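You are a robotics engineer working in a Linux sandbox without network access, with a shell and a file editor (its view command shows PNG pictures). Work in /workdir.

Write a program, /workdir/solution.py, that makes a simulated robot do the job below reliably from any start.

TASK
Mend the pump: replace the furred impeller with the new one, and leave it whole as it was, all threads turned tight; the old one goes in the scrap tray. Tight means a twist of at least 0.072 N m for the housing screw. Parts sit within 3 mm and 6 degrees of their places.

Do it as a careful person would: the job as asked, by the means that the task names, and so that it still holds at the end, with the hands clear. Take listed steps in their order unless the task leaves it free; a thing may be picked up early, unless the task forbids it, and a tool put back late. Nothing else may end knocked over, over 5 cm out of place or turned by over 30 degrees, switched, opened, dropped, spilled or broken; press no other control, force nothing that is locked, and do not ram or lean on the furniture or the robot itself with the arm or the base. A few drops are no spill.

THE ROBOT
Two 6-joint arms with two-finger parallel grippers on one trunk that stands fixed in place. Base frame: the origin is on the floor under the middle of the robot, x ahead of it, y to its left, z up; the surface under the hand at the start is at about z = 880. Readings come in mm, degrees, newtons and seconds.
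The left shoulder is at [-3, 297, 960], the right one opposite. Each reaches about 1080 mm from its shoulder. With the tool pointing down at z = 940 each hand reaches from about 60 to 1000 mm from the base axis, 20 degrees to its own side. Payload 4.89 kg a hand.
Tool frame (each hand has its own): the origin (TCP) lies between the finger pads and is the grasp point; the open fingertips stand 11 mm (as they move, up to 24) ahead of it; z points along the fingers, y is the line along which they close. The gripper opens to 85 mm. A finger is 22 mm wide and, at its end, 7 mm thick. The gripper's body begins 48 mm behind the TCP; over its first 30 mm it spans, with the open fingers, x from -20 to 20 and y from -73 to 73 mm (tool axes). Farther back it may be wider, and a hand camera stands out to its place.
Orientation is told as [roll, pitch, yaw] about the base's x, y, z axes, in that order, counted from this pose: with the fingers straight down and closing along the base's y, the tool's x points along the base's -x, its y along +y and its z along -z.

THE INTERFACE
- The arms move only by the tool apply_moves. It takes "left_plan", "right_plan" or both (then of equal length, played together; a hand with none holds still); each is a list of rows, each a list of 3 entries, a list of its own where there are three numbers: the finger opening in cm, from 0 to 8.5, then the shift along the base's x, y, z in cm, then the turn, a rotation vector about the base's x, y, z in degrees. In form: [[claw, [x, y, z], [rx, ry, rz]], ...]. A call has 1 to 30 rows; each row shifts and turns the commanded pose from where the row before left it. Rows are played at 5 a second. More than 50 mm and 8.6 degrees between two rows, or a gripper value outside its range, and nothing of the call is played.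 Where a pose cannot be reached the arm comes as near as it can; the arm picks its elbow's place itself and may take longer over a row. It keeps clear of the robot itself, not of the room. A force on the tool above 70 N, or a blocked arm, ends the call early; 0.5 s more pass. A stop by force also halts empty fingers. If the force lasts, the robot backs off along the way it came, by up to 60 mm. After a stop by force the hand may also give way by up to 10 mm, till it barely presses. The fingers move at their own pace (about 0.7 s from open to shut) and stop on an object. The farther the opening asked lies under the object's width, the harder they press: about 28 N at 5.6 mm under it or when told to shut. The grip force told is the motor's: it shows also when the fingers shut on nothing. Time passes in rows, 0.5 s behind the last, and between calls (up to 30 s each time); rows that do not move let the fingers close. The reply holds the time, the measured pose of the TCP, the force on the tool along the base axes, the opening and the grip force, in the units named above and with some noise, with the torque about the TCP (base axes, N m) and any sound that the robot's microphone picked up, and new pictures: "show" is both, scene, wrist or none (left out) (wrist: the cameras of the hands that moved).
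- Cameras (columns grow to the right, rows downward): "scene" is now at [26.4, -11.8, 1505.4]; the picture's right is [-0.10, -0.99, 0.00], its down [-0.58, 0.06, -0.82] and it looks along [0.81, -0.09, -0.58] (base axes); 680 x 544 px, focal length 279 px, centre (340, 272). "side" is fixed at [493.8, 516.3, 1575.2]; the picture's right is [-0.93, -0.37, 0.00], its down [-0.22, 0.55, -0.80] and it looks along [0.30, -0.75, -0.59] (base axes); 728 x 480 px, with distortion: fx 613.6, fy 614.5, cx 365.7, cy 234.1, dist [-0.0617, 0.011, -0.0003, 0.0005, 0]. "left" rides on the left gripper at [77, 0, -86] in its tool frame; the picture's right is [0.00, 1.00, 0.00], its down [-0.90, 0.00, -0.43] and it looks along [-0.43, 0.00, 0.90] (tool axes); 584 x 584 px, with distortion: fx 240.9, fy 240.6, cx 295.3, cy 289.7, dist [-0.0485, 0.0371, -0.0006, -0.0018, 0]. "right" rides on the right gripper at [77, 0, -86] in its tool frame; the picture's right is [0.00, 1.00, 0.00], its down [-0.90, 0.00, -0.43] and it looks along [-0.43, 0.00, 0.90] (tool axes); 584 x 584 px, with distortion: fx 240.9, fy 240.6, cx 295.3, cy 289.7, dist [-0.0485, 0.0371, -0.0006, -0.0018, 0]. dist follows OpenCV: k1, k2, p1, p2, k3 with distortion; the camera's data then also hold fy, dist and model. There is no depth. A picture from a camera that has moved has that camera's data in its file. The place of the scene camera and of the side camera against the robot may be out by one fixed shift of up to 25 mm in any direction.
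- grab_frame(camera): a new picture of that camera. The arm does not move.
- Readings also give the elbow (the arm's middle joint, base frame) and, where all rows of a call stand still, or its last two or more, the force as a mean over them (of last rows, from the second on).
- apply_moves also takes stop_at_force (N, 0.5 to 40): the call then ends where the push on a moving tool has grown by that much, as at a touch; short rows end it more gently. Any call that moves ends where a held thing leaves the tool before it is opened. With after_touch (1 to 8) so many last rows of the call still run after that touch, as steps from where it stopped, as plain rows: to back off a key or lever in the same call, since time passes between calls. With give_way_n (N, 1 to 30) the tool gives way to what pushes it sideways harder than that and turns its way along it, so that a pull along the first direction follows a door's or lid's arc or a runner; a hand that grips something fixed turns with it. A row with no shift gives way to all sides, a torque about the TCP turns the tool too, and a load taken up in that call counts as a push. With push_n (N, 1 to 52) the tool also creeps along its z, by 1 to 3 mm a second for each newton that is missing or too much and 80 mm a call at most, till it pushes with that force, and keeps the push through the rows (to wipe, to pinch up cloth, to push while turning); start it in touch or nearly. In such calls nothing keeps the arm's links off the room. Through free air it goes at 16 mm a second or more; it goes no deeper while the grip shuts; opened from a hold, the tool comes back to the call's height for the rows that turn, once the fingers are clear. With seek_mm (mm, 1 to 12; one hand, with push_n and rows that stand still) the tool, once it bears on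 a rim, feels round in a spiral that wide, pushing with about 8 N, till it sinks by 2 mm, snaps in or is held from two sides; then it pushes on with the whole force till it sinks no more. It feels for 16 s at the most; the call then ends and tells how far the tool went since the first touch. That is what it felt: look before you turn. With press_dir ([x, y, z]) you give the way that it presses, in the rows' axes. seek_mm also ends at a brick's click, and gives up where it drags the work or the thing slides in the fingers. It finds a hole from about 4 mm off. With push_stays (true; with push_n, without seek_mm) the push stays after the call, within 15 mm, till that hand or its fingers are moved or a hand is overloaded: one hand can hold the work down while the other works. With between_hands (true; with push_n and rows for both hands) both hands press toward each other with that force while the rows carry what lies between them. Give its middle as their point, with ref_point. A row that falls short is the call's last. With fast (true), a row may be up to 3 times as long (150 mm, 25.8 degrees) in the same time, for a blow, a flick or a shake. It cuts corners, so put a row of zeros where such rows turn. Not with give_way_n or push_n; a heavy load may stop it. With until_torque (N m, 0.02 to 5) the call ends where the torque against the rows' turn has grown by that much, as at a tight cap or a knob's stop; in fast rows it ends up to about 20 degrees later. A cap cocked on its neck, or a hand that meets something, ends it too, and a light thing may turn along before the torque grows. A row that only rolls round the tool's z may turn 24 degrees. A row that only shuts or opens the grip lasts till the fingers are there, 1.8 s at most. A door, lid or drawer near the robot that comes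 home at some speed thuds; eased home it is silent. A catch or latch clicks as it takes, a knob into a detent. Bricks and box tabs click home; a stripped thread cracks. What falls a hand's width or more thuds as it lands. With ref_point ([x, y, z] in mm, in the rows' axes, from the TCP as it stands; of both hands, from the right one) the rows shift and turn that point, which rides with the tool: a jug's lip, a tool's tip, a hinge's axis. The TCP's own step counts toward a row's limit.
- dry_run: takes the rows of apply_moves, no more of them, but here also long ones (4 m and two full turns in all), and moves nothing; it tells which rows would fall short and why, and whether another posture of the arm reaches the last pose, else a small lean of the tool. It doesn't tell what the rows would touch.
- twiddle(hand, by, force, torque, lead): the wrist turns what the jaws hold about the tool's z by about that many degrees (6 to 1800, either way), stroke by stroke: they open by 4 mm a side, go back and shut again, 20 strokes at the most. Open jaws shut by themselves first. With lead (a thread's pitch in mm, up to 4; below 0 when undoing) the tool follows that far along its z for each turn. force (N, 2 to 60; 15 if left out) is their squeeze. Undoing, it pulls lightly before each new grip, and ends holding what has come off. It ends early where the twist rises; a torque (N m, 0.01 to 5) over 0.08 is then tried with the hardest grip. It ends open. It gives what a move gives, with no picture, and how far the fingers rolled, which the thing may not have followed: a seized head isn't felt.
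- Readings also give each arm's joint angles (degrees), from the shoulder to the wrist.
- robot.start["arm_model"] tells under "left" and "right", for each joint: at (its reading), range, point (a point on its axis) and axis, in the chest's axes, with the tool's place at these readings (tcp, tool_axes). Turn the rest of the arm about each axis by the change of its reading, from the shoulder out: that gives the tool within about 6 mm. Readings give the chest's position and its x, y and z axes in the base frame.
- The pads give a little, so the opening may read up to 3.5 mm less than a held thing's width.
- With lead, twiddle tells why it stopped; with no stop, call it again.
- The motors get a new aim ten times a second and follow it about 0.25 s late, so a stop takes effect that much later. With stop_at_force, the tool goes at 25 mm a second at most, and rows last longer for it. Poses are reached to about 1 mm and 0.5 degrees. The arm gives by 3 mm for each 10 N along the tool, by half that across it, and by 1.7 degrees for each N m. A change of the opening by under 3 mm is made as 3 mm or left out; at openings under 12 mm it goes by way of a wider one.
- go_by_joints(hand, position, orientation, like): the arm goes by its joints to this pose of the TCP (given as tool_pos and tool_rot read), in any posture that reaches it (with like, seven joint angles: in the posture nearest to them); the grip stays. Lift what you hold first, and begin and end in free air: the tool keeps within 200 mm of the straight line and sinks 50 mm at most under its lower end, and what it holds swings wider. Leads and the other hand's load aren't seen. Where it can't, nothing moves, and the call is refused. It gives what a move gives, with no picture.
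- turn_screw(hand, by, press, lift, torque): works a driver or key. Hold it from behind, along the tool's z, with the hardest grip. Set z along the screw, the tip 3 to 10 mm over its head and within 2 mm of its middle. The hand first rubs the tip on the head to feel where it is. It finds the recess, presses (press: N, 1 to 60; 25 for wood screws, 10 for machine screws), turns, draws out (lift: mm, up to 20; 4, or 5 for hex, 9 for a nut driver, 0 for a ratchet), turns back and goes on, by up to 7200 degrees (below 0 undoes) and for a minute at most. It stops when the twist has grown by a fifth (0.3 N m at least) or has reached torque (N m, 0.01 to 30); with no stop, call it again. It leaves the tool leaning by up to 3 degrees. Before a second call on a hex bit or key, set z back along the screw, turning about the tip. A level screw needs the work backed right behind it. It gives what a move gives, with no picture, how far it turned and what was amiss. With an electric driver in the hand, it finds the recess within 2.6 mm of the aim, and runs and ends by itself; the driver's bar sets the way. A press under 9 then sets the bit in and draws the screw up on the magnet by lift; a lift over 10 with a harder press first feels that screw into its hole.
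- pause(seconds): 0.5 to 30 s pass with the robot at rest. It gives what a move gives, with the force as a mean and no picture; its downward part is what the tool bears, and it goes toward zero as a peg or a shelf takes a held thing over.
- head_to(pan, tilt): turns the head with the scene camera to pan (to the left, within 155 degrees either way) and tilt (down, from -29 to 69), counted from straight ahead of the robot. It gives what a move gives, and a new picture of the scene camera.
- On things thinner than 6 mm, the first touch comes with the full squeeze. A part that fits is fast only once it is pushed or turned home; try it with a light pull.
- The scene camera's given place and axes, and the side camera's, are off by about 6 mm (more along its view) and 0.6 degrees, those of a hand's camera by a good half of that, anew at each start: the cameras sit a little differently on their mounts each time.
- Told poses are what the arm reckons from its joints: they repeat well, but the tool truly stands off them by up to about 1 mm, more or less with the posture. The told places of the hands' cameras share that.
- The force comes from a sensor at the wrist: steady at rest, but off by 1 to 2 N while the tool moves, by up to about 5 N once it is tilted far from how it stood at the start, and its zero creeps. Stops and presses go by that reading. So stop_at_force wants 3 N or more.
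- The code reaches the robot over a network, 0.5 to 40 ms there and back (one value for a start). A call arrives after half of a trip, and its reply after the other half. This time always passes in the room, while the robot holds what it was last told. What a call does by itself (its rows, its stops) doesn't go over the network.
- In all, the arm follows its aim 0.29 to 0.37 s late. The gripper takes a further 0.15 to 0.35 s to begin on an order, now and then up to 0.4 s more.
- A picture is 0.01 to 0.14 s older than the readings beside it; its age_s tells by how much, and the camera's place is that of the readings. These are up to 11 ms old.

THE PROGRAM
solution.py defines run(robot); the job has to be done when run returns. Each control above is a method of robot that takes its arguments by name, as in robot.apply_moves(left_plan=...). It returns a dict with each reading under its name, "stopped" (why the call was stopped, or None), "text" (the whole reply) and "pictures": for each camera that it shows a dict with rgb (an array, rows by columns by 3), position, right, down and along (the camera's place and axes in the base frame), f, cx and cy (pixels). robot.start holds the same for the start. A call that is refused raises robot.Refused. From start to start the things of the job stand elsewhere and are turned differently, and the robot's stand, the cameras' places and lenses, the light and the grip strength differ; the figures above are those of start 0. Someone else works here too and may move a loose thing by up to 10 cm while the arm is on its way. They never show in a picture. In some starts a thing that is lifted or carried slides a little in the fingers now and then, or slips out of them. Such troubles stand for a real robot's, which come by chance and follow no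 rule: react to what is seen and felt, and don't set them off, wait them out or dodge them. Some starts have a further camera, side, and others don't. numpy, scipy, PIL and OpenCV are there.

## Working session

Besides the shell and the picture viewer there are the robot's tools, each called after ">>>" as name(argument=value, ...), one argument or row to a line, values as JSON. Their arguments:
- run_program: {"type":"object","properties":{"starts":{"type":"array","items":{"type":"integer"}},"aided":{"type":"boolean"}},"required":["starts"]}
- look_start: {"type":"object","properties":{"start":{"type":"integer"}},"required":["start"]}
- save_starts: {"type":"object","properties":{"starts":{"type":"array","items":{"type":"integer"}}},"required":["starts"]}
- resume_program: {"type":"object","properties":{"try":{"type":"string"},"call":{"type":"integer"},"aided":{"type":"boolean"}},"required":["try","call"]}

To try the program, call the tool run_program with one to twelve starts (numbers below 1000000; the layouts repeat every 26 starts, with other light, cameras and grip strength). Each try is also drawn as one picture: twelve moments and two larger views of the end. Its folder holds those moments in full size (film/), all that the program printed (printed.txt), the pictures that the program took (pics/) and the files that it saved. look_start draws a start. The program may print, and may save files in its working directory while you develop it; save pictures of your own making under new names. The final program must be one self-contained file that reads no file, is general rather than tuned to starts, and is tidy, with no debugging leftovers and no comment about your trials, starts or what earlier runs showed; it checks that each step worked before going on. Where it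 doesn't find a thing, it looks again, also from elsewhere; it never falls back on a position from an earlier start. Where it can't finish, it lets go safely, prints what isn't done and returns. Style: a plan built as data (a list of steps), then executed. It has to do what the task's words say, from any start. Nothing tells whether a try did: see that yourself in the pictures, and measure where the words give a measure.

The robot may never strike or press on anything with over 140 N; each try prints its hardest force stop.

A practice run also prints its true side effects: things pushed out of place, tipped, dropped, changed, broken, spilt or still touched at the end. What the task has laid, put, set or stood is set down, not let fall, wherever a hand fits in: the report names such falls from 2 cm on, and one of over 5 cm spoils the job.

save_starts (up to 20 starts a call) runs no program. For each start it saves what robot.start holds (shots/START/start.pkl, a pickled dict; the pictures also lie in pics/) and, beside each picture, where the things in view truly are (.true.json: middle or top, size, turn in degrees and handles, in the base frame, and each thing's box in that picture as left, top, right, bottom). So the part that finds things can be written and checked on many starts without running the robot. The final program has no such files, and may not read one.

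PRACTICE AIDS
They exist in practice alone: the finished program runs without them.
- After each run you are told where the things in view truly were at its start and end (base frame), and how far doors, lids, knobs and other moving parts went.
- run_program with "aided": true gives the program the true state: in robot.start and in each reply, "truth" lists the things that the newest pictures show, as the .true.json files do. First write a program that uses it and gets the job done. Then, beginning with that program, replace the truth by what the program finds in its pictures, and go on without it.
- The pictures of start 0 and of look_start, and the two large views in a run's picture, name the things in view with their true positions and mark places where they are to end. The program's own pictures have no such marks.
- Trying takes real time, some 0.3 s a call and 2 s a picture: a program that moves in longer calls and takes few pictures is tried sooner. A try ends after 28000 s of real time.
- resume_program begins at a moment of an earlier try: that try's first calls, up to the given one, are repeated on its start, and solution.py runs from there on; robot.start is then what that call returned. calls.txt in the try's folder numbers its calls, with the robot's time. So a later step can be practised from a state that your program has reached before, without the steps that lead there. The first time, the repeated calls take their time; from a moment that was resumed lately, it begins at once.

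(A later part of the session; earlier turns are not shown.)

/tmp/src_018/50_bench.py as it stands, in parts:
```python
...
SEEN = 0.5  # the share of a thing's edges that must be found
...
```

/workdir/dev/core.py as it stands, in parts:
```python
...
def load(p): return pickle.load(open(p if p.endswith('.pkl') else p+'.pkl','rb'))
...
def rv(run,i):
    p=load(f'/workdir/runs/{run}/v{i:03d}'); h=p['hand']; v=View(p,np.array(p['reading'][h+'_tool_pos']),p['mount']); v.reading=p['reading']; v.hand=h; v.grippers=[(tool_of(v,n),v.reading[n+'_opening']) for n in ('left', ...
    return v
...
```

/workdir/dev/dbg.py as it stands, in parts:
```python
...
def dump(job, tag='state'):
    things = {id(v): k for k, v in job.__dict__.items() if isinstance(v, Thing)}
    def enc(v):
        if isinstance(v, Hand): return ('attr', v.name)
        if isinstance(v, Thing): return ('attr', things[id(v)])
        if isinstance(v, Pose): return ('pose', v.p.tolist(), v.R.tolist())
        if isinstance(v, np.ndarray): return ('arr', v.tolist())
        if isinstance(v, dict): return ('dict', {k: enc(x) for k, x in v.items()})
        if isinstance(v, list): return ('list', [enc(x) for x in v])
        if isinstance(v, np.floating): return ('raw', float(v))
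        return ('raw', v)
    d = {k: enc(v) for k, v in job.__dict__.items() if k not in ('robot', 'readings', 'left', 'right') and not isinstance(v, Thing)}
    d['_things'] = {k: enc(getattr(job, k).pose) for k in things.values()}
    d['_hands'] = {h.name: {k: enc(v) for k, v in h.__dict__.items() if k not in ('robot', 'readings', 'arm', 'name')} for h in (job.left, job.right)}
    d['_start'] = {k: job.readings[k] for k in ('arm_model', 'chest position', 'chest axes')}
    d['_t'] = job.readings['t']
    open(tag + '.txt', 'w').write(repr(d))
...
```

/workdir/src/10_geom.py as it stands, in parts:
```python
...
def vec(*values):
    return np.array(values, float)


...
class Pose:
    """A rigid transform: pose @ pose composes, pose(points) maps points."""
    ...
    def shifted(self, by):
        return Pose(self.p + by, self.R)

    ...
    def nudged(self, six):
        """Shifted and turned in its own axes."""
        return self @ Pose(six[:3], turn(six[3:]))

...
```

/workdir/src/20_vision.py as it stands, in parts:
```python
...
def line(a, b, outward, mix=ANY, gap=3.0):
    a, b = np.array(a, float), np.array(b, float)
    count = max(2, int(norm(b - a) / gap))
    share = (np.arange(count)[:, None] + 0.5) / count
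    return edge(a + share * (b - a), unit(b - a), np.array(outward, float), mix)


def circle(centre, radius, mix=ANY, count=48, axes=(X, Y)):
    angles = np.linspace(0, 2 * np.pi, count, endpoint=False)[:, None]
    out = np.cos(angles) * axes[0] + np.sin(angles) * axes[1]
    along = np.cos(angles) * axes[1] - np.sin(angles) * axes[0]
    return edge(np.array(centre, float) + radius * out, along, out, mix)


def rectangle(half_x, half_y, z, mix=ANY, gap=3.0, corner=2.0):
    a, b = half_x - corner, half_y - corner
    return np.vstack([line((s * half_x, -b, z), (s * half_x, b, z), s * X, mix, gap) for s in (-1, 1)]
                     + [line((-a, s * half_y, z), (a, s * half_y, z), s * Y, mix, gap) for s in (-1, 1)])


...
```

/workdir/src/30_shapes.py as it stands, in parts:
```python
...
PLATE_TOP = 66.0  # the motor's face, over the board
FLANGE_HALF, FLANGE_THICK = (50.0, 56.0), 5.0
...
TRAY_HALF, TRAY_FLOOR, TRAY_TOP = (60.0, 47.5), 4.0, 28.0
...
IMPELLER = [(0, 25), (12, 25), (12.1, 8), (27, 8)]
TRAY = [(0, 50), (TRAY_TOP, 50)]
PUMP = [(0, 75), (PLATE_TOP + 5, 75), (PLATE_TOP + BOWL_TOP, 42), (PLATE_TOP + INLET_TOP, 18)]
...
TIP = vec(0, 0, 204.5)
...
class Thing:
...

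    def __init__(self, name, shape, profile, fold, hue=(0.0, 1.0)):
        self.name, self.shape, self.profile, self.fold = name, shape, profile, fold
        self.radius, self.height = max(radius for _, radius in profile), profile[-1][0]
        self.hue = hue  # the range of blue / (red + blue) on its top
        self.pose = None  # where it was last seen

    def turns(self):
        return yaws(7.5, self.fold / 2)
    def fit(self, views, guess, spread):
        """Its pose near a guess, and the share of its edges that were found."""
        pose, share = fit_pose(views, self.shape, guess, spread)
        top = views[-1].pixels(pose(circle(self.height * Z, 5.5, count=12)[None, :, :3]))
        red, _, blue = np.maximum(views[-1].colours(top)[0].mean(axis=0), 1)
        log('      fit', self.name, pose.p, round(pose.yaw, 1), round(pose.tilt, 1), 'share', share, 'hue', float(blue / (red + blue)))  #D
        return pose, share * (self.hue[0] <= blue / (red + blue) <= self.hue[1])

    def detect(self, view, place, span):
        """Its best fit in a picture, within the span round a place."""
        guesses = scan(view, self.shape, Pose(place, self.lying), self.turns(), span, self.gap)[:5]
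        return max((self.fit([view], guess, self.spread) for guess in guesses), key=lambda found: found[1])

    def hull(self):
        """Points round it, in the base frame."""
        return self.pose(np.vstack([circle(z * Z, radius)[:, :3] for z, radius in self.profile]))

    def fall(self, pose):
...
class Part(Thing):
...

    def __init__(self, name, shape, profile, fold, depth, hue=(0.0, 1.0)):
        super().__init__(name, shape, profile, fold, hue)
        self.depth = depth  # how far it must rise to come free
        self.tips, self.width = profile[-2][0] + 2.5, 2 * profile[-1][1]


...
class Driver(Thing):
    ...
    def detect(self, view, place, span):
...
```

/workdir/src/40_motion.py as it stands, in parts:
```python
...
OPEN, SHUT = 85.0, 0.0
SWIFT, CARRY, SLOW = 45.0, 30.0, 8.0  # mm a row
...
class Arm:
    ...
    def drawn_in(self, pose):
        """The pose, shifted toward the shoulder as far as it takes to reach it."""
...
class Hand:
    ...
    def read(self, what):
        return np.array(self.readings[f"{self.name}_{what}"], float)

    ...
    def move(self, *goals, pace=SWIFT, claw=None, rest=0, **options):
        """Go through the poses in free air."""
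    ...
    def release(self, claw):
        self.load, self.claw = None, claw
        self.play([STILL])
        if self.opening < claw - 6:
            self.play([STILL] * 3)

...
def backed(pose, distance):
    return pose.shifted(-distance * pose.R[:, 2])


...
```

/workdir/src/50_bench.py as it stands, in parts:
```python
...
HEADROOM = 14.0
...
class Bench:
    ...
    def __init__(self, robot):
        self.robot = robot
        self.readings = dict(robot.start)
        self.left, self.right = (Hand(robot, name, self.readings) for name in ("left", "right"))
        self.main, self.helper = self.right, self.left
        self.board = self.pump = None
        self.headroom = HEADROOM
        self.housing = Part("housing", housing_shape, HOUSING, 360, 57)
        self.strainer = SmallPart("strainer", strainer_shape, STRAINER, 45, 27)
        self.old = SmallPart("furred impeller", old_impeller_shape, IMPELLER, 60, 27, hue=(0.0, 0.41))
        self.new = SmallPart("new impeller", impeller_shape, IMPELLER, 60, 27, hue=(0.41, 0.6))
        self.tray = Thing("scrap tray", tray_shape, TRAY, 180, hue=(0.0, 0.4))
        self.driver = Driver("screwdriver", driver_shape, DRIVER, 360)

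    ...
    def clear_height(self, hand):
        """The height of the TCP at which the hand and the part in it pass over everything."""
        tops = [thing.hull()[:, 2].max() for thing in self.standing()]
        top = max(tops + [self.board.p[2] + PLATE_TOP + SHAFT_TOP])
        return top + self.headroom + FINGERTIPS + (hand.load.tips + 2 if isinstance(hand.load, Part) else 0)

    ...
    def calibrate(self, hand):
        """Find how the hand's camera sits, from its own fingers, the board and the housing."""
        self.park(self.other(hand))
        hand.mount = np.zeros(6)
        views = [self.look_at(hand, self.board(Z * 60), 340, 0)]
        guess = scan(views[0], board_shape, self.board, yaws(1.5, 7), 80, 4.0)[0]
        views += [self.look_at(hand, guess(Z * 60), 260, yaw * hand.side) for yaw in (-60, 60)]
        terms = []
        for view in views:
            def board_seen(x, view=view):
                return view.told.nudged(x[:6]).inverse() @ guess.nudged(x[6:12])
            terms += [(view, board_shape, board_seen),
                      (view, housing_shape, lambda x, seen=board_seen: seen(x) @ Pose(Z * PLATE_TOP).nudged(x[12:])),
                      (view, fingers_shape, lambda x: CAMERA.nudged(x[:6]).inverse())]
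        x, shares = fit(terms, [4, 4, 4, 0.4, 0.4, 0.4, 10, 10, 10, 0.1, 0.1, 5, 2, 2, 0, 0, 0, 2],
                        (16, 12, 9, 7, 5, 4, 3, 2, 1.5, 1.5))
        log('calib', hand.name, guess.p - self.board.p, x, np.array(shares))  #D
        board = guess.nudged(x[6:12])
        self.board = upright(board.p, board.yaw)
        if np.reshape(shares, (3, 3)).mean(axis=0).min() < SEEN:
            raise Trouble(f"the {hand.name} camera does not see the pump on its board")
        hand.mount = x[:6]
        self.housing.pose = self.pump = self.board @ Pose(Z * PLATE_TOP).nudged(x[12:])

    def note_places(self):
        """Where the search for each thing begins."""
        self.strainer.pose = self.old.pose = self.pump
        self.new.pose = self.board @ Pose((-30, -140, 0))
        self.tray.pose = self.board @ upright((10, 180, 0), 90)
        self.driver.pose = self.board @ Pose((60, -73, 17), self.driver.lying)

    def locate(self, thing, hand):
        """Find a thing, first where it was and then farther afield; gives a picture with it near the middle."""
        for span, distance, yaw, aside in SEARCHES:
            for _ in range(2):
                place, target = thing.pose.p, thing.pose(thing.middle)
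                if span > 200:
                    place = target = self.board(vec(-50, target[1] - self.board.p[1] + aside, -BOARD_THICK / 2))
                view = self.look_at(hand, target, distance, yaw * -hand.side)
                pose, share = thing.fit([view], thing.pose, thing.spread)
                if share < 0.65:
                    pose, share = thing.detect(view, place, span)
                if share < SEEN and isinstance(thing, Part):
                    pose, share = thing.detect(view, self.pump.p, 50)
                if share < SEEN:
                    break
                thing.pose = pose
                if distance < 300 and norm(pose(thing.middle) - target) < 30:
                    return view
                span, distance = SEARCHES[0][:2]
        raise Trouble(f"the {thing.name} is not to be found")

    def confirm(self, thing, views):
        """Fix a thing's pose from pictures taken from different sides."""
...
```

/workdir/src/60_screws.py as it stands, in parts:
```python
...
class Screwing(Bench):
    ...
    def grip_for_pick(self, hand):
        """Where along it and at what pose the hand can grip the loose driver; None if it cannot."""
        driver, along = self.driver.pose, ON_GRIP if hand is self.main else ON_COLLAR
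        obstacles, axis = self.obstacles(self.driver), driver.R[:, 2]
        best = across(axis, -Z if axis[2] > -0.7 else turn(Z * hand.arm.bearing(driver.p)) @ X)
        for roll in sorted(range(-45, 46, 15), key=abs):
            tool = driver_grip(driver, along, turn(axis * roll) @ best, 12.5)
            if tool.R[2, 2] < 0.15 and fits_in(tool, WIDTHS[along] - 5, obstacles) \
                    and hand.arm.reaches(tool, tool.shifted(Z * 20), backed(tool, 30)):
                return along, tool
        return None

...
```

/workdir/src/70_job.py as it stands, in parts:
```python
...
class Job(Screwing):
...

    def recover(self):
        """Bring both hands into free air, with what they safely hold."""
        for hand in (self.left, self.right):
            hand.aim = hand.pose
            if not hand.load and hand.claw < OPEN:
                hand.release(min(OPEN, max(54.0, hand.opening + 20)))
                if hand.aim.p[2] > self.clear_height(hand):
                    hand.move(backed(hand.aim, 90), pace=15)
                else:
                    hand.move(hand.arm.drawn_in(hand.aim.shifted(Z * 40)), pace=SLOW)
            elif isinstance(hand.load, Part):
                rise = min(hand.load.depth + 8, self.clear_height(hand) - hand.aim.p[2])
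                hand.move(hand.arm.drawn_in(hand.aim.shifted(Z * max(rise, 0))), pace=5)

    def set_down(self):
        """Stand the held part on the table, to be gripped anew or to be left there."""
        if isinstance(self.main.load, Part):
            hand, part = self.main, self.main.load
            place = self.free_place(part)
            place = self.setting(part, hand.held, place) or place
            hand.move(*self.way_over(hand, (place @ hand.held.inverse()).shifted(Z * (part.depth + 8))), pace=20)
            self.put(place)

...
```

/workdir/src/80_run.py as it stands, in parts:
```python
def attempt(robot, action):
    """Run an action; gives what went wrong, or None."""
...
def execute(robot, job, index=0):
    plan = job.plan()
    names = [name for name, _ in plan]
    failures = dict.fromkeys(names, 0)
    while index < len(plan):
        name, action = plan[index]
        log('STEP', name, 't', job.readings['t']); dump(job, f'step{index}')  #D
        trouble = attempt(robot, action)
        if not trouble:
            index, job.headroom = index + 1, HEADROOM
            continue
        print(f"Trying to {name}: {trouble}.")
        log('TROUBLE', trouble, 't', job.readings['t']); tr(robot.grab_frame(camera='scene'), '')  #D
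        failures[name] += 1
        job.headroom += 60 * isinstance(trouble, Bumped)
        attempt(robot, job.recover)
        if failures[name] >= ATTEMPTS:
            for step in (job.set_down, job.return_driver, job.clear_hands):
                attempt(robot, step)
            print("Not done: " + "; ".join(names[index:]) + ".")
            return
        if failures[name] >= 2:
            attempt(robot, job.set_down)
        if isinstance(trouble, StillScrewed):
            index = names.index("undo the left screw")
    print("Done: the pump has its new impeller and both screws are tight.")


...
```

```bash
cd /workdir && cat > dev/ed.py <<'E'
def sub(path, pairs):
    path='/workdir/src/'+path
    s=open(path).read()
    for a,b in pairs:
        assert s.count(a)==1, (path, s.count(a), a)
        s=s.replace(a,b)
    open(path,'w').write(s)
def between(path, a, b, new):
    path='/workdir/src/'+path
    s=open(path).read(); i=s.index(a); j=s.index(b,i) if b else len(s)
    open(path,'w').write(s[:i]+new+s[j:])
E
cd dev && python3 - <<'E'
from ed import *
sub('30_shapes.py', [
("""        self.pose = None  # where it was last seen
""","""        self.pose = None  # where it was last seen
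        self.outline = np.vstack([circle(z * Z, radius) for z, radius in profile] + list(juts))[:, :3]
"""),
("def __init__(self, name, shape, profile, fold, hue=(0.0, 1.0)):","def __init__(self, name, shape, profile, fold, hue=(0.0, 1.0), juts=()):"),
("""    def __init__(self, name, shape, profile, fold, depth, hue=(0.0, 1.0)):
        super().__init__(name, shape, profile, fold, hue)""","""    def __init__(self, name, shape, profile, fold, depth, **more):
        super().__init__(name, shape, profile, fold, **more)"""),
("""        return self.pose(np.vstack([circle(z * Z, radius)[:, :3] for z, radius in self.profile]))
""","""        return self.pose(self.outline)
"""),
("TRAY = [(0, 50), (TRAY_TOP, 50)]","TRAY = [(0, TRAY_HALF[1]), (TRAY_TOP, TRAY_HALF[1])]"),
])
sub('50_bench.py', [
("""HOUSING, 360, 57)""","""HOUSING, 360, 57,
                            juts=[rectangle(*FLANGE_HALF, 14.0), line((-68, 0, 35), (-39, 0, 35), Z)])"""),
("""TRAY, 180, hue=(0.0, 0.4))""","""TRAY, 180, hue=(0.0, 0.4), juts=[rectangle(*TRAY_HALF, TRAY_TOP)])"""),
("""        self.housing.pose = self.pump = self.board @ Pose(Z * PLATE_TOP).nudged(x[12:])
""","""        self.housing.pose = self.pump = self.board @ Pose(Z * PLATE_TOP).nudged(x[12:])
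        self.overview = views
        for view in views:
            view.pose = view.told.nudged(hand.mount)
"""),
("        self.headroom = HEADROOM\n","        self.overview = []  # pictures of the whole board\n        self.headroom = HEADROOM\n"),
])
between('50_bench.py', "    def note_places(", "    def locate(", '''    def note_places(self):
        """Find the loose things in the pictures of the whole board; a closer look follows before each is used."""
        self.strainer.pose = self.old.pose = self.pump
        for thing, side in ((self.new, -1), (self.driver, -1), (self.tray, 1)):
            place = self.board(vec(-10, 150 * side, 0))
            pose, share = max((thing.detect(view, place, 130) for view in self.overview), key=lambda found: found[1])
            thing.pose = pose if share >= SEEN else Pose(place, thing.lying)
            log('noted', thing.name, pose.p - self.board.p, pose.yaw, share)  #D

''')
sub('60_screws.py', [("range(-45, 46, 15)","range(-60, 61, 15)"),
])
between('70_job.py', "    def recover(", "    def set_down(", '''    def recover(self):
        """Bring both hands into free air, with what they safely hold."""
        for hand in (self.left, self.right):
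            hand.aim = hand.pose
            if isinstance(hand.load, Part):
                rise = min(hand.load.depth + 8, self.clear_height(hand) - hand.aim.p[2])
                hand.move(hand.arm.drawn_in(hand.aim.shifted(Z * max(rise, 0))), pace=5)
            elif not hand.load and hand.claw < OPEN:
                if hand.opening > 3:
                    hand.release(min(OPEN, max(hand.claw, hand.opening + 20)))
                hand.move(hand.arm.drawn_in(backed(hand.aim, 75)), pace=SLOW)
                hand.release(OPEN)

''')
sub('80_run.py', [("""            for step in (job.set_down, job.return_driver, job.clear_hands):
                attempt(robot, step)
""","""            for step in [job.set_down] + [job.return_driver] * bool(job.holder) + [job.clear_hands]:
                attempt(robot, step)
""")])
E
sed -i "s/if k not in ('robot', 'readings', 'left', 'right') and/if k not in ('robot', 'readings', 'left', 'right', 'overview') and/" dbg.py
cat > t18.py <<'E'
from core import *
import time,sys
quiet=log
def log(*a): pass
class R: start=load('/workdir/shots/0/start')
for s,P in ((0,(795,-120)),(1,(795,30)),(3,(745,80)),(4,(845,-120)),(9,(795,-20)),(21,(795,-20))):
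    run=f'018_start{s}'; d=eval(open(f'/workdir/runs/{run}/step4.txt').read())
    job=Job(R); job.board=Pose(d['board'][1],np.array(d['board'][2])); job.pump=Pose(d['pump'][1],np.array(d['pump'][2]))
    views=[rv(run,i) for i in (4,5,6)]
    for v in views: v.pose=v.told.nudged(np.array(d['_hands'][v.hand]['mount'][1]))
    for thing,side in ((job.new,-1),(job.driver,-1),(job.tray,1)):
        place=job.board(vec(-10,150*side,0))
        for v in views:
            t0=time.time(); pose,share=thing.detect(v,place,130); quiet(s,thing.name,pose.p-job.board.p,round(pose.yaw),round(pose.tilt),share,round(time.time()-t0,1))
    far,near=rv(run,7),rv(run,8)
    p,sh=job.driver.fit([far],job.board @ Pose((60, -73, 17), job.driver.lying),job.driver.spread); quiet('   far',p.p-job.board.p,p(TIP)-job.board.p,sh)
    job.driver.pose=p; job.confirm(job.driver,[far,near]); p=job.driver.pose; quiet('   both',p.p-job.board.p,p(TIP)-job.board.p)
E
python3 t18.py
```

```text
      fit new impeller [ 714.17 -296.7   889.24] -1.1 18.9 share 0.68 hue 0.5
      fit new impeller [ 697.56 -293.73  889.66] -10.9 18.0 share 0.34 hue 0.5
      fit new impeller [ 705.46 -261.97  889.83] 0.7 20.6 share 0.24 hue 0.5
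      fit new impeller [ 747.7  -250.8   890.08] 14.1 21.0 share 0.21 hue 0.41
      fit new impeller [ 696.98 -281.67  889.93] 12.1 16.8 share 0.25 hue 0.51
0 new impeller [ -80.77 -176.57   -0.37] -1 19 0.68 7.2
      fit new impeller [ 714.61 -296.57  889.3 ] 22.6 18.8 share 0.92 hue 0.51
      fit new impeller [ 745.99 -252.25  889.9 ] 4.9 20.2 share 0.21 hue 0.5
      fit new impeller [ 705.86 -287.8   889.5 ] -0.7 20.9 share 0.29 hue 0.5
      fit new impeller [ 719.07 -310.03  889.32] -1.7 16.7 share 0.18 hue 0.5
      fit new impeller [ 707.83 -320.54  889.68] -16.3 19.0 share 0.15 hue 0.5
0 new impeller [ -80.34 -176.44   -0.31] 23 19 0.92 7.3
      fit new impeller [ 714.65 -295.7   890.29] 22.0 18.6 share 0.84 hue 0.51
      fit new impeller [ 858.69 -189.14  889.6 ] 0.4 20.3 share 0.16 hue 0.36
      fit new impeller [ 851.25 -198.76  889.24] -14.5 18.4 share 0.31 hue 0.34
      fit new impeller [ 700.67 -290.66  889.42] -6.5 20.6 share 0.35 hue 0.51
      fit new impeller [ 858.91 -183.2   889.6 ] -24.1 3.5 share 0.17 hue 0.49
0 new impeller [ -80.3  -175.57    0.68] 22 19 0.84 6.6
      fit screwdriver [ 856.2  -192.93  907.25] -0.4 93.5 share 0.91 hue 0.46
      fit screwdriver [ 847.78 -289.59  910.59] 164.9 109.2 share 0.33 hue 0.5
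      fit screwdriver [ 868.71 -372.3   901.51] -173.9 94.4 share 0.45 hue 0.5
0 screwdriver [ 61.25 -72.79  17.64] 0 94 0.91 1.6
      fit screwdriver [ 855.34 -192.63  906.95] -0.2 92.4 share 0.63 hue 0.43
      fit screwdriver [ 859.92 -282.81  899.34] -173.2 81.1 share 0.28 hue 0.5
      fit screwdriver [ 870.83 -181.55  893.85] 174.0 99.6 share 0.3 hue 0.19
0 screwdriver [ 60.4  -72.5   17.34] 0 92 0.63 1.7
      fit screwdriver [ 851.8 -187.7  917.1] 0.6 94.9 share 0.75 hue 0.48
      fit screwdriver [ 856.13 -283.42  894.39] 178.7 78.4 share 0.4 hue 0.42
      fit screwdriver [ 738.6  -266.96  906.91] -177.0 91.1 share 0.31 hue 0.39
0 screwdriver [ 56.86 -67.57  27.49] 1 95 0.75 1.6
      fit scrap tray [825.44   1.96 889.62] -0.0 0.0 share 0.99 hue 0.3
      fit scrap tray [778.76   1.8  889.81] 0.3 0.0 share 0.62 hue 0.26
      fit scrap tray [840.72   6.3  889.55] -2.9 0.0 share 0.21 hue 0.3
      fit scrap tray [816.7   90.05 889.61] -0.0 0.0 share 0.35 hue 0.36
      fit scrap tray [778.64  90.01 889.61] 0.1 0.0 share 0.59 hue 0.38
0 scrap tray [ 30.49 122.09   0.01] 0 0 0.99 1.6
      fit scrap tray [824.71   1.8  889.62] 1.0 0.0 share 0.56 hue 0.27
      fit scrap tray [837.3   -3.95 889.62] -89.0 0.0 share 0.31 hue 0.27
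      fit scrap tray [823.94  40.96 889.68] 1.1 0.0 share 0.5 hue 0.05
      fit scrap tray [825.01 -17.64 889.63] 0.8 0.0 share 0.37 hue 0.32
      fit scrap tray [812.7    2.49 889.61] 0.6 0.0 share 0.05 hue 0.28
0 scrap tray [ 29.77 121.94   0.01] 1 0 0.56 1.7
      fit scrap tray [825.53   3.55 888.64] 1.2 0.0 share 0.9 hue 0.33
      fit scrap tray [825.57 -12.59 889.35] -0.1 0.0 share 0.62 hue 0.29
      fit scrap tray [811.26   2.83 889.52] 1.2 0.0 share 0.35 hue 0.31
      fit scrap tray [815.92  91.17 889.62] 0.1 0.0 share 0.5 hue 0.36
      fit scrap tray [811.59 -12.57 889.6 ] -0.1 0.0 share 0.34 hue 0.28
0 scrap tray [ 30.58 123.69  -0.97] 1 0 0.9 1.7
      fit screwdriver [ 855.93 -192.63  907.54] -0.4 93.2 share 0.89 hue 0.41
   far [ 60.98 -72.5   17.93] [  59.69 -276.67    6.46] 0.89
      fit screwdriver [ 855.44 -192.6   908.41] -0.2 93.6 share 0.62 hue 0.39
   both [ 60.49 -72.47  18.8 ] [  59.82 -276.55    5.79]
      fit new impeller [ 713.71 -113.39  889.66] 6.6 19.3 share 0.84 hue 0.49
      fit new impeller [868.69 -10.14 889.86] -0.2 3.0 share 0.43 hue 0.46
      fit new impeller [837.44 -32.07 889.96] -28.2 22.6 share 0.15 hue 0.48
      fit new impeller [845.51 -31.74 889.14] 13.8 12.8 share 0.21 hue 0.48
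      fit new impeller [717.28 -76.94 889.79] -27.6 4.2 share 0.32 hue 0.44
1 new impeller [ -80.34 -143.09   -0.11] 7 19 0.84 7.1
      fit new impeller [ 714.38 -113.25  889.91] 6.7 19.5 share 0.79 hue 0.48
      fit new impeller [ 700.2  -106.68  889.76] -29.8 17.9 share 0.43 hue 0.48
      fit new impeller [845.16 -23.97 890.25] -28.7 17.2 share 0.17 hue 0.46
      fit new impeller [ 892.97 -124.18  889.11] 17.3 19.3 share 0.17 hue 0.47
      fit new impeller [839.71 -52.47 889.53] -27.6 16.7 share 0.27 hue 0.39
1 new impeller [ -79.67 -142.95    0.13] 7 20 0.79 7.1
      fit new impeller [ 713.85 -113.81  889.52] 6.3 19.1 share 0.92 hue 0.48
      fit new impeller [855.86 -14.94 889.88] 4.0 22.0 share 0.18 hue 0.47
      fit new impeller [741.24 -99.58 889.14] 10.9 19.9 share 0.25 hue 0.37
      fit new impeller [811.59 -62.2  889.1 ] 17.5 15.0 share 0.22 hue 0.35
      fit new impeller [856.65  -7.29 889.79] 12.6 7.1 share 0.19 hue 0.47
1 new impeller [ -80.2  -143.51   -0.25] 6 19 0.92 7.1
      fit screwdriver [853.37 -41.2  910.62] -0.1 93.7 share 0.79 hue 0.43
      fit screwdriver [ 848.53 -139.34  902.84] 171.2 90.1 share 0.44 hue 0.43
      fit screwdriver [732.52 -12.04 907.64] -177.7 90.3 share 0.31 hue 0.35
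1 screwdriver [ 59.33 -70.9   20.84] 0 94 0.79 1.7
      fit screwdriver [852.69 -38.17 915.57] 0.1 95.4 share 0.76 hue 0.43
      fit screwdriver [869.2  -63.21 895.88] 173.5 101.3 share 0.24 hue 0.35
      fit screwdriver [ 855.32 -129.6   898.54] -177.2 76.4 share 0.25 hue 0.44
1 screwdriver [ 58.64 -67.86  25.79] 0 95 0.76 1.6
      fit screwdriver [853.56 -42.27 911.11] -0.0 94.1 share 0.84 hue 0.44
      fit screwdriver [ 850.65 -142.53  903.17] 164.5 107.0 share 0.22 hue 0.47
      fit screwdriver [735.77 -20.   887.95] -177.8 82.1 share 0.26 hue 0.35
1 screwdriver [ 59.52 -71.97  21.34] 0 94 0.84 1.7
      fit scrap tray [804.39 220.1  889.2 ] -90.1 0.0 share 0.81 hue 0.27
      fit scrap tray [804.09 234.25 889.69] -90.1 0.0 share 0.53 hue 0.29
      fit scrap tray [819.03 207.97 889.78] -0.2 0.0 share 0.38 hue 0.27
      fit scrap tray [825.89 219.88 889.5 ] -90.1 0.0 share 0.6 hue 0.28
      fit scrap tray [804.16 195.7  889.65] -89.8 0.0 share 0.3 hue 0.26
1 scrap tray [ 10.34 190.4   -0.58] -90 0 0.81 1.7
      fit scrap tray [804.22 220.48 890.01] -90.3 0.0 share 0.57 hue 0.28
      fit scrap tray [803.91 150.92 889.91] -90.2 0.0 share 0.42 hue 0.31
      fit scrap tray [816.58 208.04 889.77] -0.4 0.0 share 0.4 hue 0.26
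      fit scrap tray [772.09 151.02 889.77] -90.0 0.0 share 0.47 hue 0.33
      fit scrap tray [804.08 187.71 889.97] -90.2 0.0 share 0.42 hue 0.26
1 scrap tray [ 10.17 190.78   0.23] -90 0 0.57 1.7
      fit scrap tray [805.37 217.89 889.63] -90.6 0.0 share 0.92 hue 0.28
      fit scrap tray [766.57 217.94 889.82] -90.0 0.0 share 0.66 hue 0.24
      fit scrap tray [817.88 205.21 889.78] -0.4 0.0 share 0.6 hue 0.36
      fit scrap tray [816.03 162.69 889.71] -3.6 0.0 share 0.42 hue 0.2
      fit scrap tray [804.84 168.64 889.78] 89.2 0.0 share 0.38 hue 0.23
1 scrap tray [ 11.32 188.19  -0.14] -91 0 0.92 1.5
      fit screwdriver [855.11 -42.94 907.47] -0.4 93.1 share 0.89 hue 0.38
   far [ 61.07 -72.64  17.7 ] [  59.47 -276.83    6.51] 0.89
      fit screwdriver [855.08 -42.94 907.43] -0.4 93.2 share 0.79 hue 0.36
   both [ 61.03 -72.64  17.65] [  59.53 -276.81    6.12]
      fit new impeller [679.3  -21.68 888.82] -35.4 0.6 share 0.97 hue 0.48
      fit new impeller [807.38  23.54 889.11] 14.4 21.4 share 0.21 hue 0.47
      fit new impeller [801.49  52.66 888.33] 18.6 16.6 share 0.38 hue 0.44
      fit new impeller [674.19 -40.06 888.91] 3.2 19.8 share 0.35 hue 0.47
      fit new impeller [695.7  -33.41 889.06] -12.5 25.8 share 0.38 hue 0.47
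3 new impeller [ -65.72 -101.48    0.12] -35 1 0.97 7.0
      fit new impeller [678.95 -21.56 888.74] -35.6 0.4 share 0.74 hue 0.48
      fit new impeller [697.31 -51.87 889.03] -13.6 21.8 share 0.31 hue 0.43
      fit new impeller [698.21  -2.91 888.66] -15.9 18.3 share 0.29 hue 0.46
      fit new impeller [787.9   -2.62 889.45] 8.4 20.2 share 0.26 hue 0.36
      fit new impeller [786.63   6.53 888.31] -15.8 20.2 share 0.19 hue 0.45
3 new impeller [ -66.07 -101.35    0.04] -36 0 0.74 7.1
      fit new impeller [679.31 -21.11 888.63] -35.5 0.1 share 0.94 hue 0.48
      fit new impeller [667.78   0.72 888.57] -28.7 18.7 share 0.18 hue 0.46
      fit new impeller [705.89 -25.22 888.7 ] 19.3 4.3 share 0.26 hue 0.38
      fit new impeller [803.71  36.17 889.32] 5.0 20.5 share 0.2 hue 0.47
      fit new impeller [694.38 -29.47 888.35] -16.5 15.7 share 0.22 hue 0.47
3 new impeller [ -65.71 -100.91   -0.07] -36 0 0.94 7.5
      fit screwdriver [804.45   8.29 910.21] 0.1 94.1 share 0.88 hue 0.43
      fit screwdriver [ 810.79 -103.96  892.91] 167.3 109.4 share 0.27 hue 0.47
      fit screwdriver [711.87 -12.74 900.22] 90.3 95.7 share 0.26 hue 0.47
3 screwdriver [ 59.44 -71.5   21.51] 0 94 0.88 1.7
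      fit screwdriver [804.23  10.55 912.56] 0.3 95.9 share 0.77 hue 0.4
      fit screwdriver [822.87  -2.13 914.15] -176.8 88.3 share 0.3 hue 0.34
      fit screwdriver [824.52  30.98 907.35] -176.3 85.9 share 0.24 hue 0.34
3 screwdriver [ 59.21 -69.25  23.86] 0 96 0.77 1.7
      fit screwdriver [804.25   7.9  910.87] -0.0 94.3 share 0.85 hue 0.43
      fit screwdriver [800.88 -91.67 902.58] 165.4 106.3 share 0.24 hue 0.46
      fit screwdriver [679.44  31.37 896.19] 177.6 90.5 share 0.28 hue 0.35
3 screwdriver [ 59.23 -71.9   22.17] 0 94 0.85 1.7
      fit scrap tray [755.42 270.03 887.99] -90.1 0.0 share 0.94 hue 0.26
      fit scrap tray [766.36 257.87 888.67] 0.2 0.0 share 0.44 hue 0.25
      fit scrap tray [766.38 294.61 888.68] -0.1 0.0 share 0.5 hue 0.26
      fit scrap tray [778.95 269.65 888.48] -90.1 0.0 share 0.57 hue 0.25
      fit scrap tray [755.31 245.79 888.42] -90.1 0.0 share 0.43 hue 0.25
3 scrap tray [ 10.4  190.23  -0.7 ] -90 0 0.94 1.8
      fit scrap tray [755.12 270.08 888.81] -90.0 0.0 share 0.57 hue 0.26
      fit scrap tray [755.1  200.8  888.83] -90.0 0.0 share 0.42 hue 0.31
      fit scrap tray [724.3  200.83 888.69] -89.9 0.0 share 0.47 hue 0.31
      fit scrap tray [755.12 245.8  888.77] -90.0 0.0 share 0.4 hue 0.25
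      fit scrap tray [755.11 233.8  888.76] -90.0 0.0 share 0.38 hue 0.25
3 scrap tray [ 10.1  190.28   0.11] -90 0 0.57 1.7
      fit scrap tray [755.42 268.06 888.63] -90.1 0.0 share 0.98 hue 0.23
      fit scrap tray [719.23 269.12 888.8 ] -89.9 0.0 share 0.77 hue 0.22
      fit scrap tray [767.95 255.43 888.66] -0.1 0.0 share 0.56 hue 0.24
      fit scrap tray [767.05 214.89 888.55] -1.7 0.0 share 0.39 hue 0.22
      fit scrap tray [755.3  230.65 888.57] -90.4 0.0 share 0.46 hue 0.23
3 scrap tray [ 10.4  188.27  -0.07] -90 0 0.98 1.7
      fit screwdriver [805.62   6.94 906.76] -0.4 92.9 share 0.83 hue 0.35
   far [ 60.6  -72.86  18.06] [  59.33 -277.1     7.77] 0.83
      fit screwdriver [805.63   6.98 906.56] -0.3 93.0 share 0.79 hue 0.34
   both [ 60.61 -72.82  17.86] [  59.44 -277.04    7.17]
      fit new impeller [ 776.07 -239.31  889.09] 18.0 0.1 share 0.94 hue 0.48
      fit new impeller [ 794.68 -211.67  889.4 ] -26.8 18.1 share 0.35 hue 0.38
      fit new impeller [ 770.1  -256.75  889.  ] 15.0 18.0 share 0.29 hue 0.46
      fit new impeller [ 909.24 -153.37  889.69] -0.3 21.2 share 0.24 hue 0.45
      fit new impeller [ 796.14 -222.13  889.53] 14.7 25.5 share 0.26 hue 0.47
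4 new impeller [ -68.79 -119.12    0.01] 18 0 0.94 7.4
      fit new impeller [ 775.83 -239.26  888.98] 18.1 0.1 share 0.94 hue 0.48
      fit new impeller [ 897.15 -162.2   889.14] -11.4 16.1 share 0.24 hue 0.46
      fit new impeller [ 897.33 -152.15  889.23] 2.5 21.3 share 0.19 hue 0.46
      fit new impeller [ 897.18 -147.26  890.17] -3.1 23.7 share 0.21 hue 0.46
      fit new impeller [ 797.6  -211.58  889.47] 2.3 19.1 share 0.2 hue 0.36
4 new impeller [ -69.02 -119.08   -0.1 ] 18 0 0.94 7.3
      fit new impeller [ 776.08 -239.42  889.02] 18.2 0.3 share 0.89 hue 0.47
      fit new impeller [ 776.06 -240.88  886.3 ] 17.8 0.3 share 0.86 hue 0.47
      fit new impeller [ 799.91 -141.71  888.54] -8.9 16.2 share 0.21 hue 0.42
      fit new impeller [ 904.89 -198.09  889.  ] 0.9 24.1 share 0.29 hue 0.36
      fit new impeller [ 792.84 -246.76  889.57] -17.6 21.2 share 0.27 hue 0.46
4 new impeller [ -68.78 -119.24   -0.06] 18 0 0.89 6.8
      fit screwdriver [ 906.09 -193.12  906.72] -0.5 93.6 share 0.89 hue 0.41
      fit screwdriver [ 896.01 -288.72  911.16] 164.4 105.0 share 0.31 hue 0.45
      fit screwdriver [ 783.15 -163.06  903.8 ] -176.6 85.2 share 0.33 hue 0.3
4 screwdriver [ 61.23 -72.94  17.64] 0 94 0.89 1.6
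      fit screwdriver [ 905.53 -193.06  908.16] -0.7 93.1 share 0.59 hue 0.37
      fit screwdriver [ 902.57 -281.86  896.79] 178.5 74.4 share 0.25 hue 0.43
      fit screwdriver [ 905.27 -193.16  906.75] -0.4 92.4 share 0.64 hue 0.39
4 screwdriver [ 60.41 -72.98  17.67] 0 92 0.64 1.6
      fit screwdriver [ 900.19 -187.54  917.91] 0.6 95.5 share 0.75 hue 0.34
      fit screwdriver [ 904.9  -270.06  905.69] 3.9 83.1 share 0.27 hue 0.32
      fit screwdriver [ 922.28 -380.69  899.79] -171.0 94.3 share 0.21 hue 0.42
4 screwdriver [ 55.33 -67.36  28.84] 1 96 0.75 1.5
      fit scrap tray [858.84  68.74 889.18] -89.9 0.0 share 0.86 hue 0.19
      fit scrap tray [827.1   87.95 889.1 ] -0.3 0.0 share 0.52 hue 0.24
      fit scrap tray [827.07  63.9  889.04] -0.1 0.0 share 0.57 hue 0.21
      fit scrap tray [838.25  68.7  889.17] -90.1 0.0 share 0.48 hue 0.2
      fit scrap tray [814.61  75.97 889.  ] -89.9 0.0 share 0.7 hue 0.22
4 scrap tray [ 13.98 188.92   0.1 ] -90 0 0.86 1.6
      fit scrap tray [854.82  66.62 889.24] -89.8 0.0 share 1.0 hue 0.18
      fit scrap tray [867.5   69.34 889.5 ] -0.0 0.0 share 0.64 hue 0.17
      fit scrap tray [867.43  53.99 889.51] 0.3 0.0 share 0.92 hue 0.18
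      fit scrap tray [854.97  48.54 889.39] -89.7 0.0 share 0.67 hue 0.19
      fit scrap tray [867.59  43.28 889.4 ] 0.5 0.0 share 0.53 hue 0.18
4 scrap tray [  9.96 186.81   0.16] -90 0 1.0 1.5
      fit scrap tray [855.07  69.27 889.65] -90.0 0.0 share 0.71 hue 0.21
      fit scrap tray [876.04  69.37 889.5 ] -90.0 0.0 share 0.6 hue 0.2
      fit scrap tray [855.41  53.81 889.04] -90.0 0.0 share 0.28 hue 0.19
      fit scrap tray [863.82  56.72 889.06] 0.1 0.0 share 0.44 hue 0.19
      fit scrap tray [829.31  91.03 888.65] -0.0 0.0 share 0.64 hue 0.26
4 scrap tray [ 10.21 189.46   0.57] -90 0 0.71 1.5
      fit screwdriver [ 905.47 -192.96  907.67] -0.5 93.5 share 0.85 hue 0.34
   far [ 60.61 -72.78  18.59] [  58.83 -276.89    6.19] 0.85
      fit screwdriver [ 905.35 -193.02  907.95] -0.5 93.5 share 0.78 hue 0.31
   both [ 60.5  -72.84  18.87] [  58.8  -276.94    6.25]
      fit new impeller [ 774.89 -150.1   889.3 ] -0.5 0.6 share 0.92 hue 0.5
      fit new impeller [ 747.93 -136.75  889.16] 16.5 19.1 share 0.4 hue 0.5
      fit new impeller [ 775.1  -181.85  889.86] -2.0 22.3 share 0.26 hue 0.42
      fit new impeller [ 721.99 -149.07  888.79] 4.7 17.2 share 0.26 hue 0.49
      fit new impeller [ 775.84 -169.33  888.98] 19.7 18.3 share 0.25 hue 0.49
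9 new impeller [ -19.62 -130.15    0.11] -1 1 0.92 6.7
      fit new impeller [ 774.51 -150.12  889.5 ] -0.2 0.3 share 0.97 hue 0.5
      fit new impeller [ 778.71 -117.08  889.46] -23.2 19.4 share 0.18 hue 0.42
      fit new impeller [ 774.18 -124.65  890.13] -16.3 19.9 share 0.16 hue 0.42
      fit new impeller [ 773.94 -179.03  889.65] 0.8 21.2 share 0.13 hue 0.42
      fit new impeller [ 747.59 -133.47  889.45] -31.7 24.0 share 0.24 hue 0.48
9 new impeller [ -20.   -130.17    0.3 ] 0 0 0.97 6.8
      fit new impeller [ 774.62 -150.27  889.29] -0.3 0.3 share 0.86 hue 0.5
      fit new impeller [ 746.81 -145.31  889.28] 13.4 22.5 share 0.3 hue 0.49
      fit new impeller [ 770.61 -181.57  889.64] -33.3 18.1 share 0.12 hue 0.36
      fit new impeller [858.39 -93.21 889.02] -1.5 20.3 share 0.22 hue 0.48
      fit new impeller [ 747.12 -131.11  889.16] 12.7 20.4 share 0.2 hue 0.49
9 new impeller [ -19.89 -130.32    0.1 ] 0 0 0.86 6.8
      fit screwdriver [856.79 -93.33 904.08] -0.5 93.0 share 0.89 hue 0.45
      fit screwdriver [ 844.19 -188.16  912.32] 164.6 104.2 share 0.28 hue 0.49
      fit screwdriver [856.96 -93.37 903.78] -0.5 92.9 share 0.9 hue 0.45
9 screwdriver [ 62.45 -73.42  14.59] -1 93 0.9 1.6
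      fit screwdriver [854.72 -93.19 906.92] -0.2 93.0 share 0.61 hue 0.38
      fit screwdriver [ 859.12 -182.19  897.81] -173.0 77.9 share 0.27 hue 0.49
      fit screwdriver [882.69 -73.84 889.45] 179.9 102.5 share 0.29 hue 0.25
9 screwdriver [ 60.21 -73.24  17.73] 0 93 0.61 1.6
      fit screwdriver [853.07 -90.95 911.8 ] 0.2 94.7 share 0.78 hue 0.48
      fit screwdriver [ 851.81 -199.3   893.88] 159.5 89.1 share 0.14 hue 0.49
      fit screwdriver [829.94 -97.34 898.6 ] 22.1 87.1 share 0.17 hue 0.49
9 screwdriver [ 58.56 -71.    22.61] 0 95 0.78 1.5
      fit scrap tray [841.67 108.22 889.09] -2.7 0.0 share 0.38 hue 0.28
      fit scrap tray [814.41 109.89 889.22] 1.5 0.0 share 0.25 hue 0.27
      fit scrap tray [777.24 109.66 889.21] 0.3 0.0 share 0.45 hue 0.26
      fit scrap tray [860.72 107.43 889.2 ] -3.4 0.0 share 0.11 hue 0.28
      fit scrap tray [764.45 174.43 889.2 ] -89.9 0.0 share 0.64 hue 0.38
9 scrap tray [-30.06 194.39   0.  ] -90 0 0.64 1.5
      fit scrap tray [840.81 102.49 889.33] -0.4 0.0 share 0.62 hue 0.27
      fit scrap tray [841.21 143.78 889.09] -2.4 0.0 share 0.43 hue 0.17
      fit scrap tray [830.77 155.99 889.24] 86.1 0.0 share 0.43 hue 0.36
      fit scrap tray [870.94 122.08 889.19] -30.7 0.0 share 0.16 hue 0.3
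      fit scrap tray [886.06 102.06 889.29] -0.8 0.0 share 0.37 hue 0.23
9 scrap tray [ 46.3  122.44   0.14] 0 0 0.62 1.6
      fit scrap tray [840.12 102.96 889.14] 0.0 0.0 share 0.5 hue 0.29
      fit scrap tray [840.11  90.78 889.16] -0.0 0.0 share 0.45 hue 0.27
      fit scrap tray [856.62 102.94 889.15] -0.1 0.0 share 0.26 hue 0.3
      fit scrap tray [812.63 102.93 889.18] 0.1 0.0 share 0.22 hue 0.26
      fit scrap tray [830.64 117.35 889.2 ] -90.2 0.0 share 0.43 hue 0.31
9 scrap tray [ 45.61 122.91  -0.06] 0 0 0.5 1.6
      fit screwdriver [855.45 -92.5  906.87] -0.5 93.0 share 0.9 hue 0.38
   far [ 60.94 -72.54  17.67] [  59.12 -276.76    7.11] 0.9
      fit screwdriver [855.35 -92.61 906.81] -0.5 93.0 share 0.64 hue 0.36
   both [ 60.84 -72.66  17.62] [  59.03 -276.87    6.93]
      fit new impeller [ 775.37 -150.18  889.51] 0.0 0.2 share 0.99 hue 0.49
      fit new impeller [ 748.13 -137.25  889.45] 15.9 19.6 share 0.31 hue 0.49
      fit new impeller [ 776.27 -181.81  890.15] -1.1 22.2 share 0.25 hue 0.4
      fit new impeller [ 812.79 -105.26  889.62] 3.2 20.2 share 0.25 hue 0.35
      fit new impeller [ 745.35 -147.48  889.57] -26.6 20.1 share 0.3 hue 0.39
21 new impeller [ -19.45 -130.1    -0.03] 0 0 0.99 6.9
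      fit new impeller [ 775.1  -150.38  889.44] 0.1 0.1 share 0.99 hue 0.49
      fit new impeller [ 775.38 -159.47  889.34] 0.6 19.4 share 0.4 hue 0.49
      fit new impeller [ 781.16 -117.38  889.31] -25.4 18.6 share 0.2 hue 0.4
      fit new impeller [ 773.57 -116.75  889.96] -1.7 21.0 share 0.25 hue 0.4
      fit new impeller [ 748.12 -133.97  889.73] -31.6 25.7 share 0.29 hue 0.47
21 new impeller [ -19.72 -130.29   -0.1 ] 0 0 0.99 7.1
      fit new impeller [ 775.28 -150.56  889.55] 0.0 0.1 share 0.94 hue 0.49
      fit new impeller [ 775.83 -152.08  886.95] -0.2 0.5 share 0.91 hue 0.49
      fit new impeller [ 747.37 -144.7   889.45] 11.1 21.2 share 0.35 hue 0.48
      fit new impeller [ 772.76 -181.32  889.47] 14.9 19.6 share 0.18 hue 0.35
      fit new impeller [857.32 -94.35 889.29] 2.0 18.8 share 0.19 hue 0.47
21 new impeller [ -19.54 -130.48    0.01] 0 0 0.94 6.4
      fit screwdriver [856.08 -92.75 907.79] -0.5 93.6 share 0.87 hue 0.43
      fit screwdriver [ 843.81 -187.69  912.72] 164.9 100.7 share 0.29 hue 0.48
      fit screwdriver [856.42 -92.83 907.06] -0.5 93.4 share 0.87 hue 0.43
21 screwdriver [ 61.26 -72.67  18.25] 0 94 0.87 1.5
      fit screwdriver [854.71 -92.69 910.94] -0.2 93.7 share 0.58 hue 0.36
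      fit screwdriver [ 854.78 -188.37  915.12] 179.4 106.7 share 0.27 hue 0.45
      fit screwdriver [ 865.21 -119.12  907.9 ] -1.2 79.1 share 0.19 hue 0.47Traceback (most recent call last):
  File "/workdir/dev/t18.py", line 14, in <module>
    t0=time.time(); pose,share=thing.detect(v,place,130); quiet(s,thing.name,pose.p-job.board.p,round(pose.yaw),round(pose.tilt),share,round(time.time()-t0,1))
                               ~~~~~~~~~~~~^^^^^^^^^^^^^
  File "/workdir/src/30_shapes.py", line 185, in detect
    guess = fit_pose([view], handle_shape, guess, self.spread, (8, 6, 4, 3))[0]
            ~~~~~~~~^^^^^^^^^^^^^^^^^^^^^^^^^^^^^^^^^^^^^^^^^^^^^^^^^^^^^^^^
  File "/workdir/src/20_vision.py", line 224, in fit_pose
    x, shares = fit(terms, spread, reaches)
                ~~~^^^^^^^^^^^^^^^^^^^^^^^^
  File "/workdir/src/20_vision.py", line 199, in fit
    goal, normals, found = find_edges(view, seen(x), samples, reach)
                           ~~~~~~~~~~^^^^^^^^^^^^^^^^^^^^^^^^^^^^^^^
  File "/workdir/src/20_vision.py", line 173, in find_edges
    profile = (view.colours(strip - sideways) + view.colours(strip) + view.colours(strip + sideways)) / 3
               ~~~~~~~~~~~~^^^^^^^^^^^^^^^^^^
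  File "/workdir/src/20_vision.py", line 51, in colours
    return cv2.remap(self.smooth, pixels.astype(np.float32), None, cv2.INTER_CUBIC,
           ~~~~~~~~~^^^^^^^^^^^^^^^^^^^^^^^^^^^^^^^^^^^^^^^^^^^^^^^^^^^^^^^^^^^^^^^
                     borderMode=cv2.BORDER_REPLICATE)
                     ^^^^^^^^^^^^^^^^^^^^^^^^^^^^^^^^
cv2.error: OpenCV(4.12.0) /io/opencv/modules/imgproc/src/imgwarp.cpp:1703: error: (-215:Assertion failed) !_map1.empty() in function 'remap'
```

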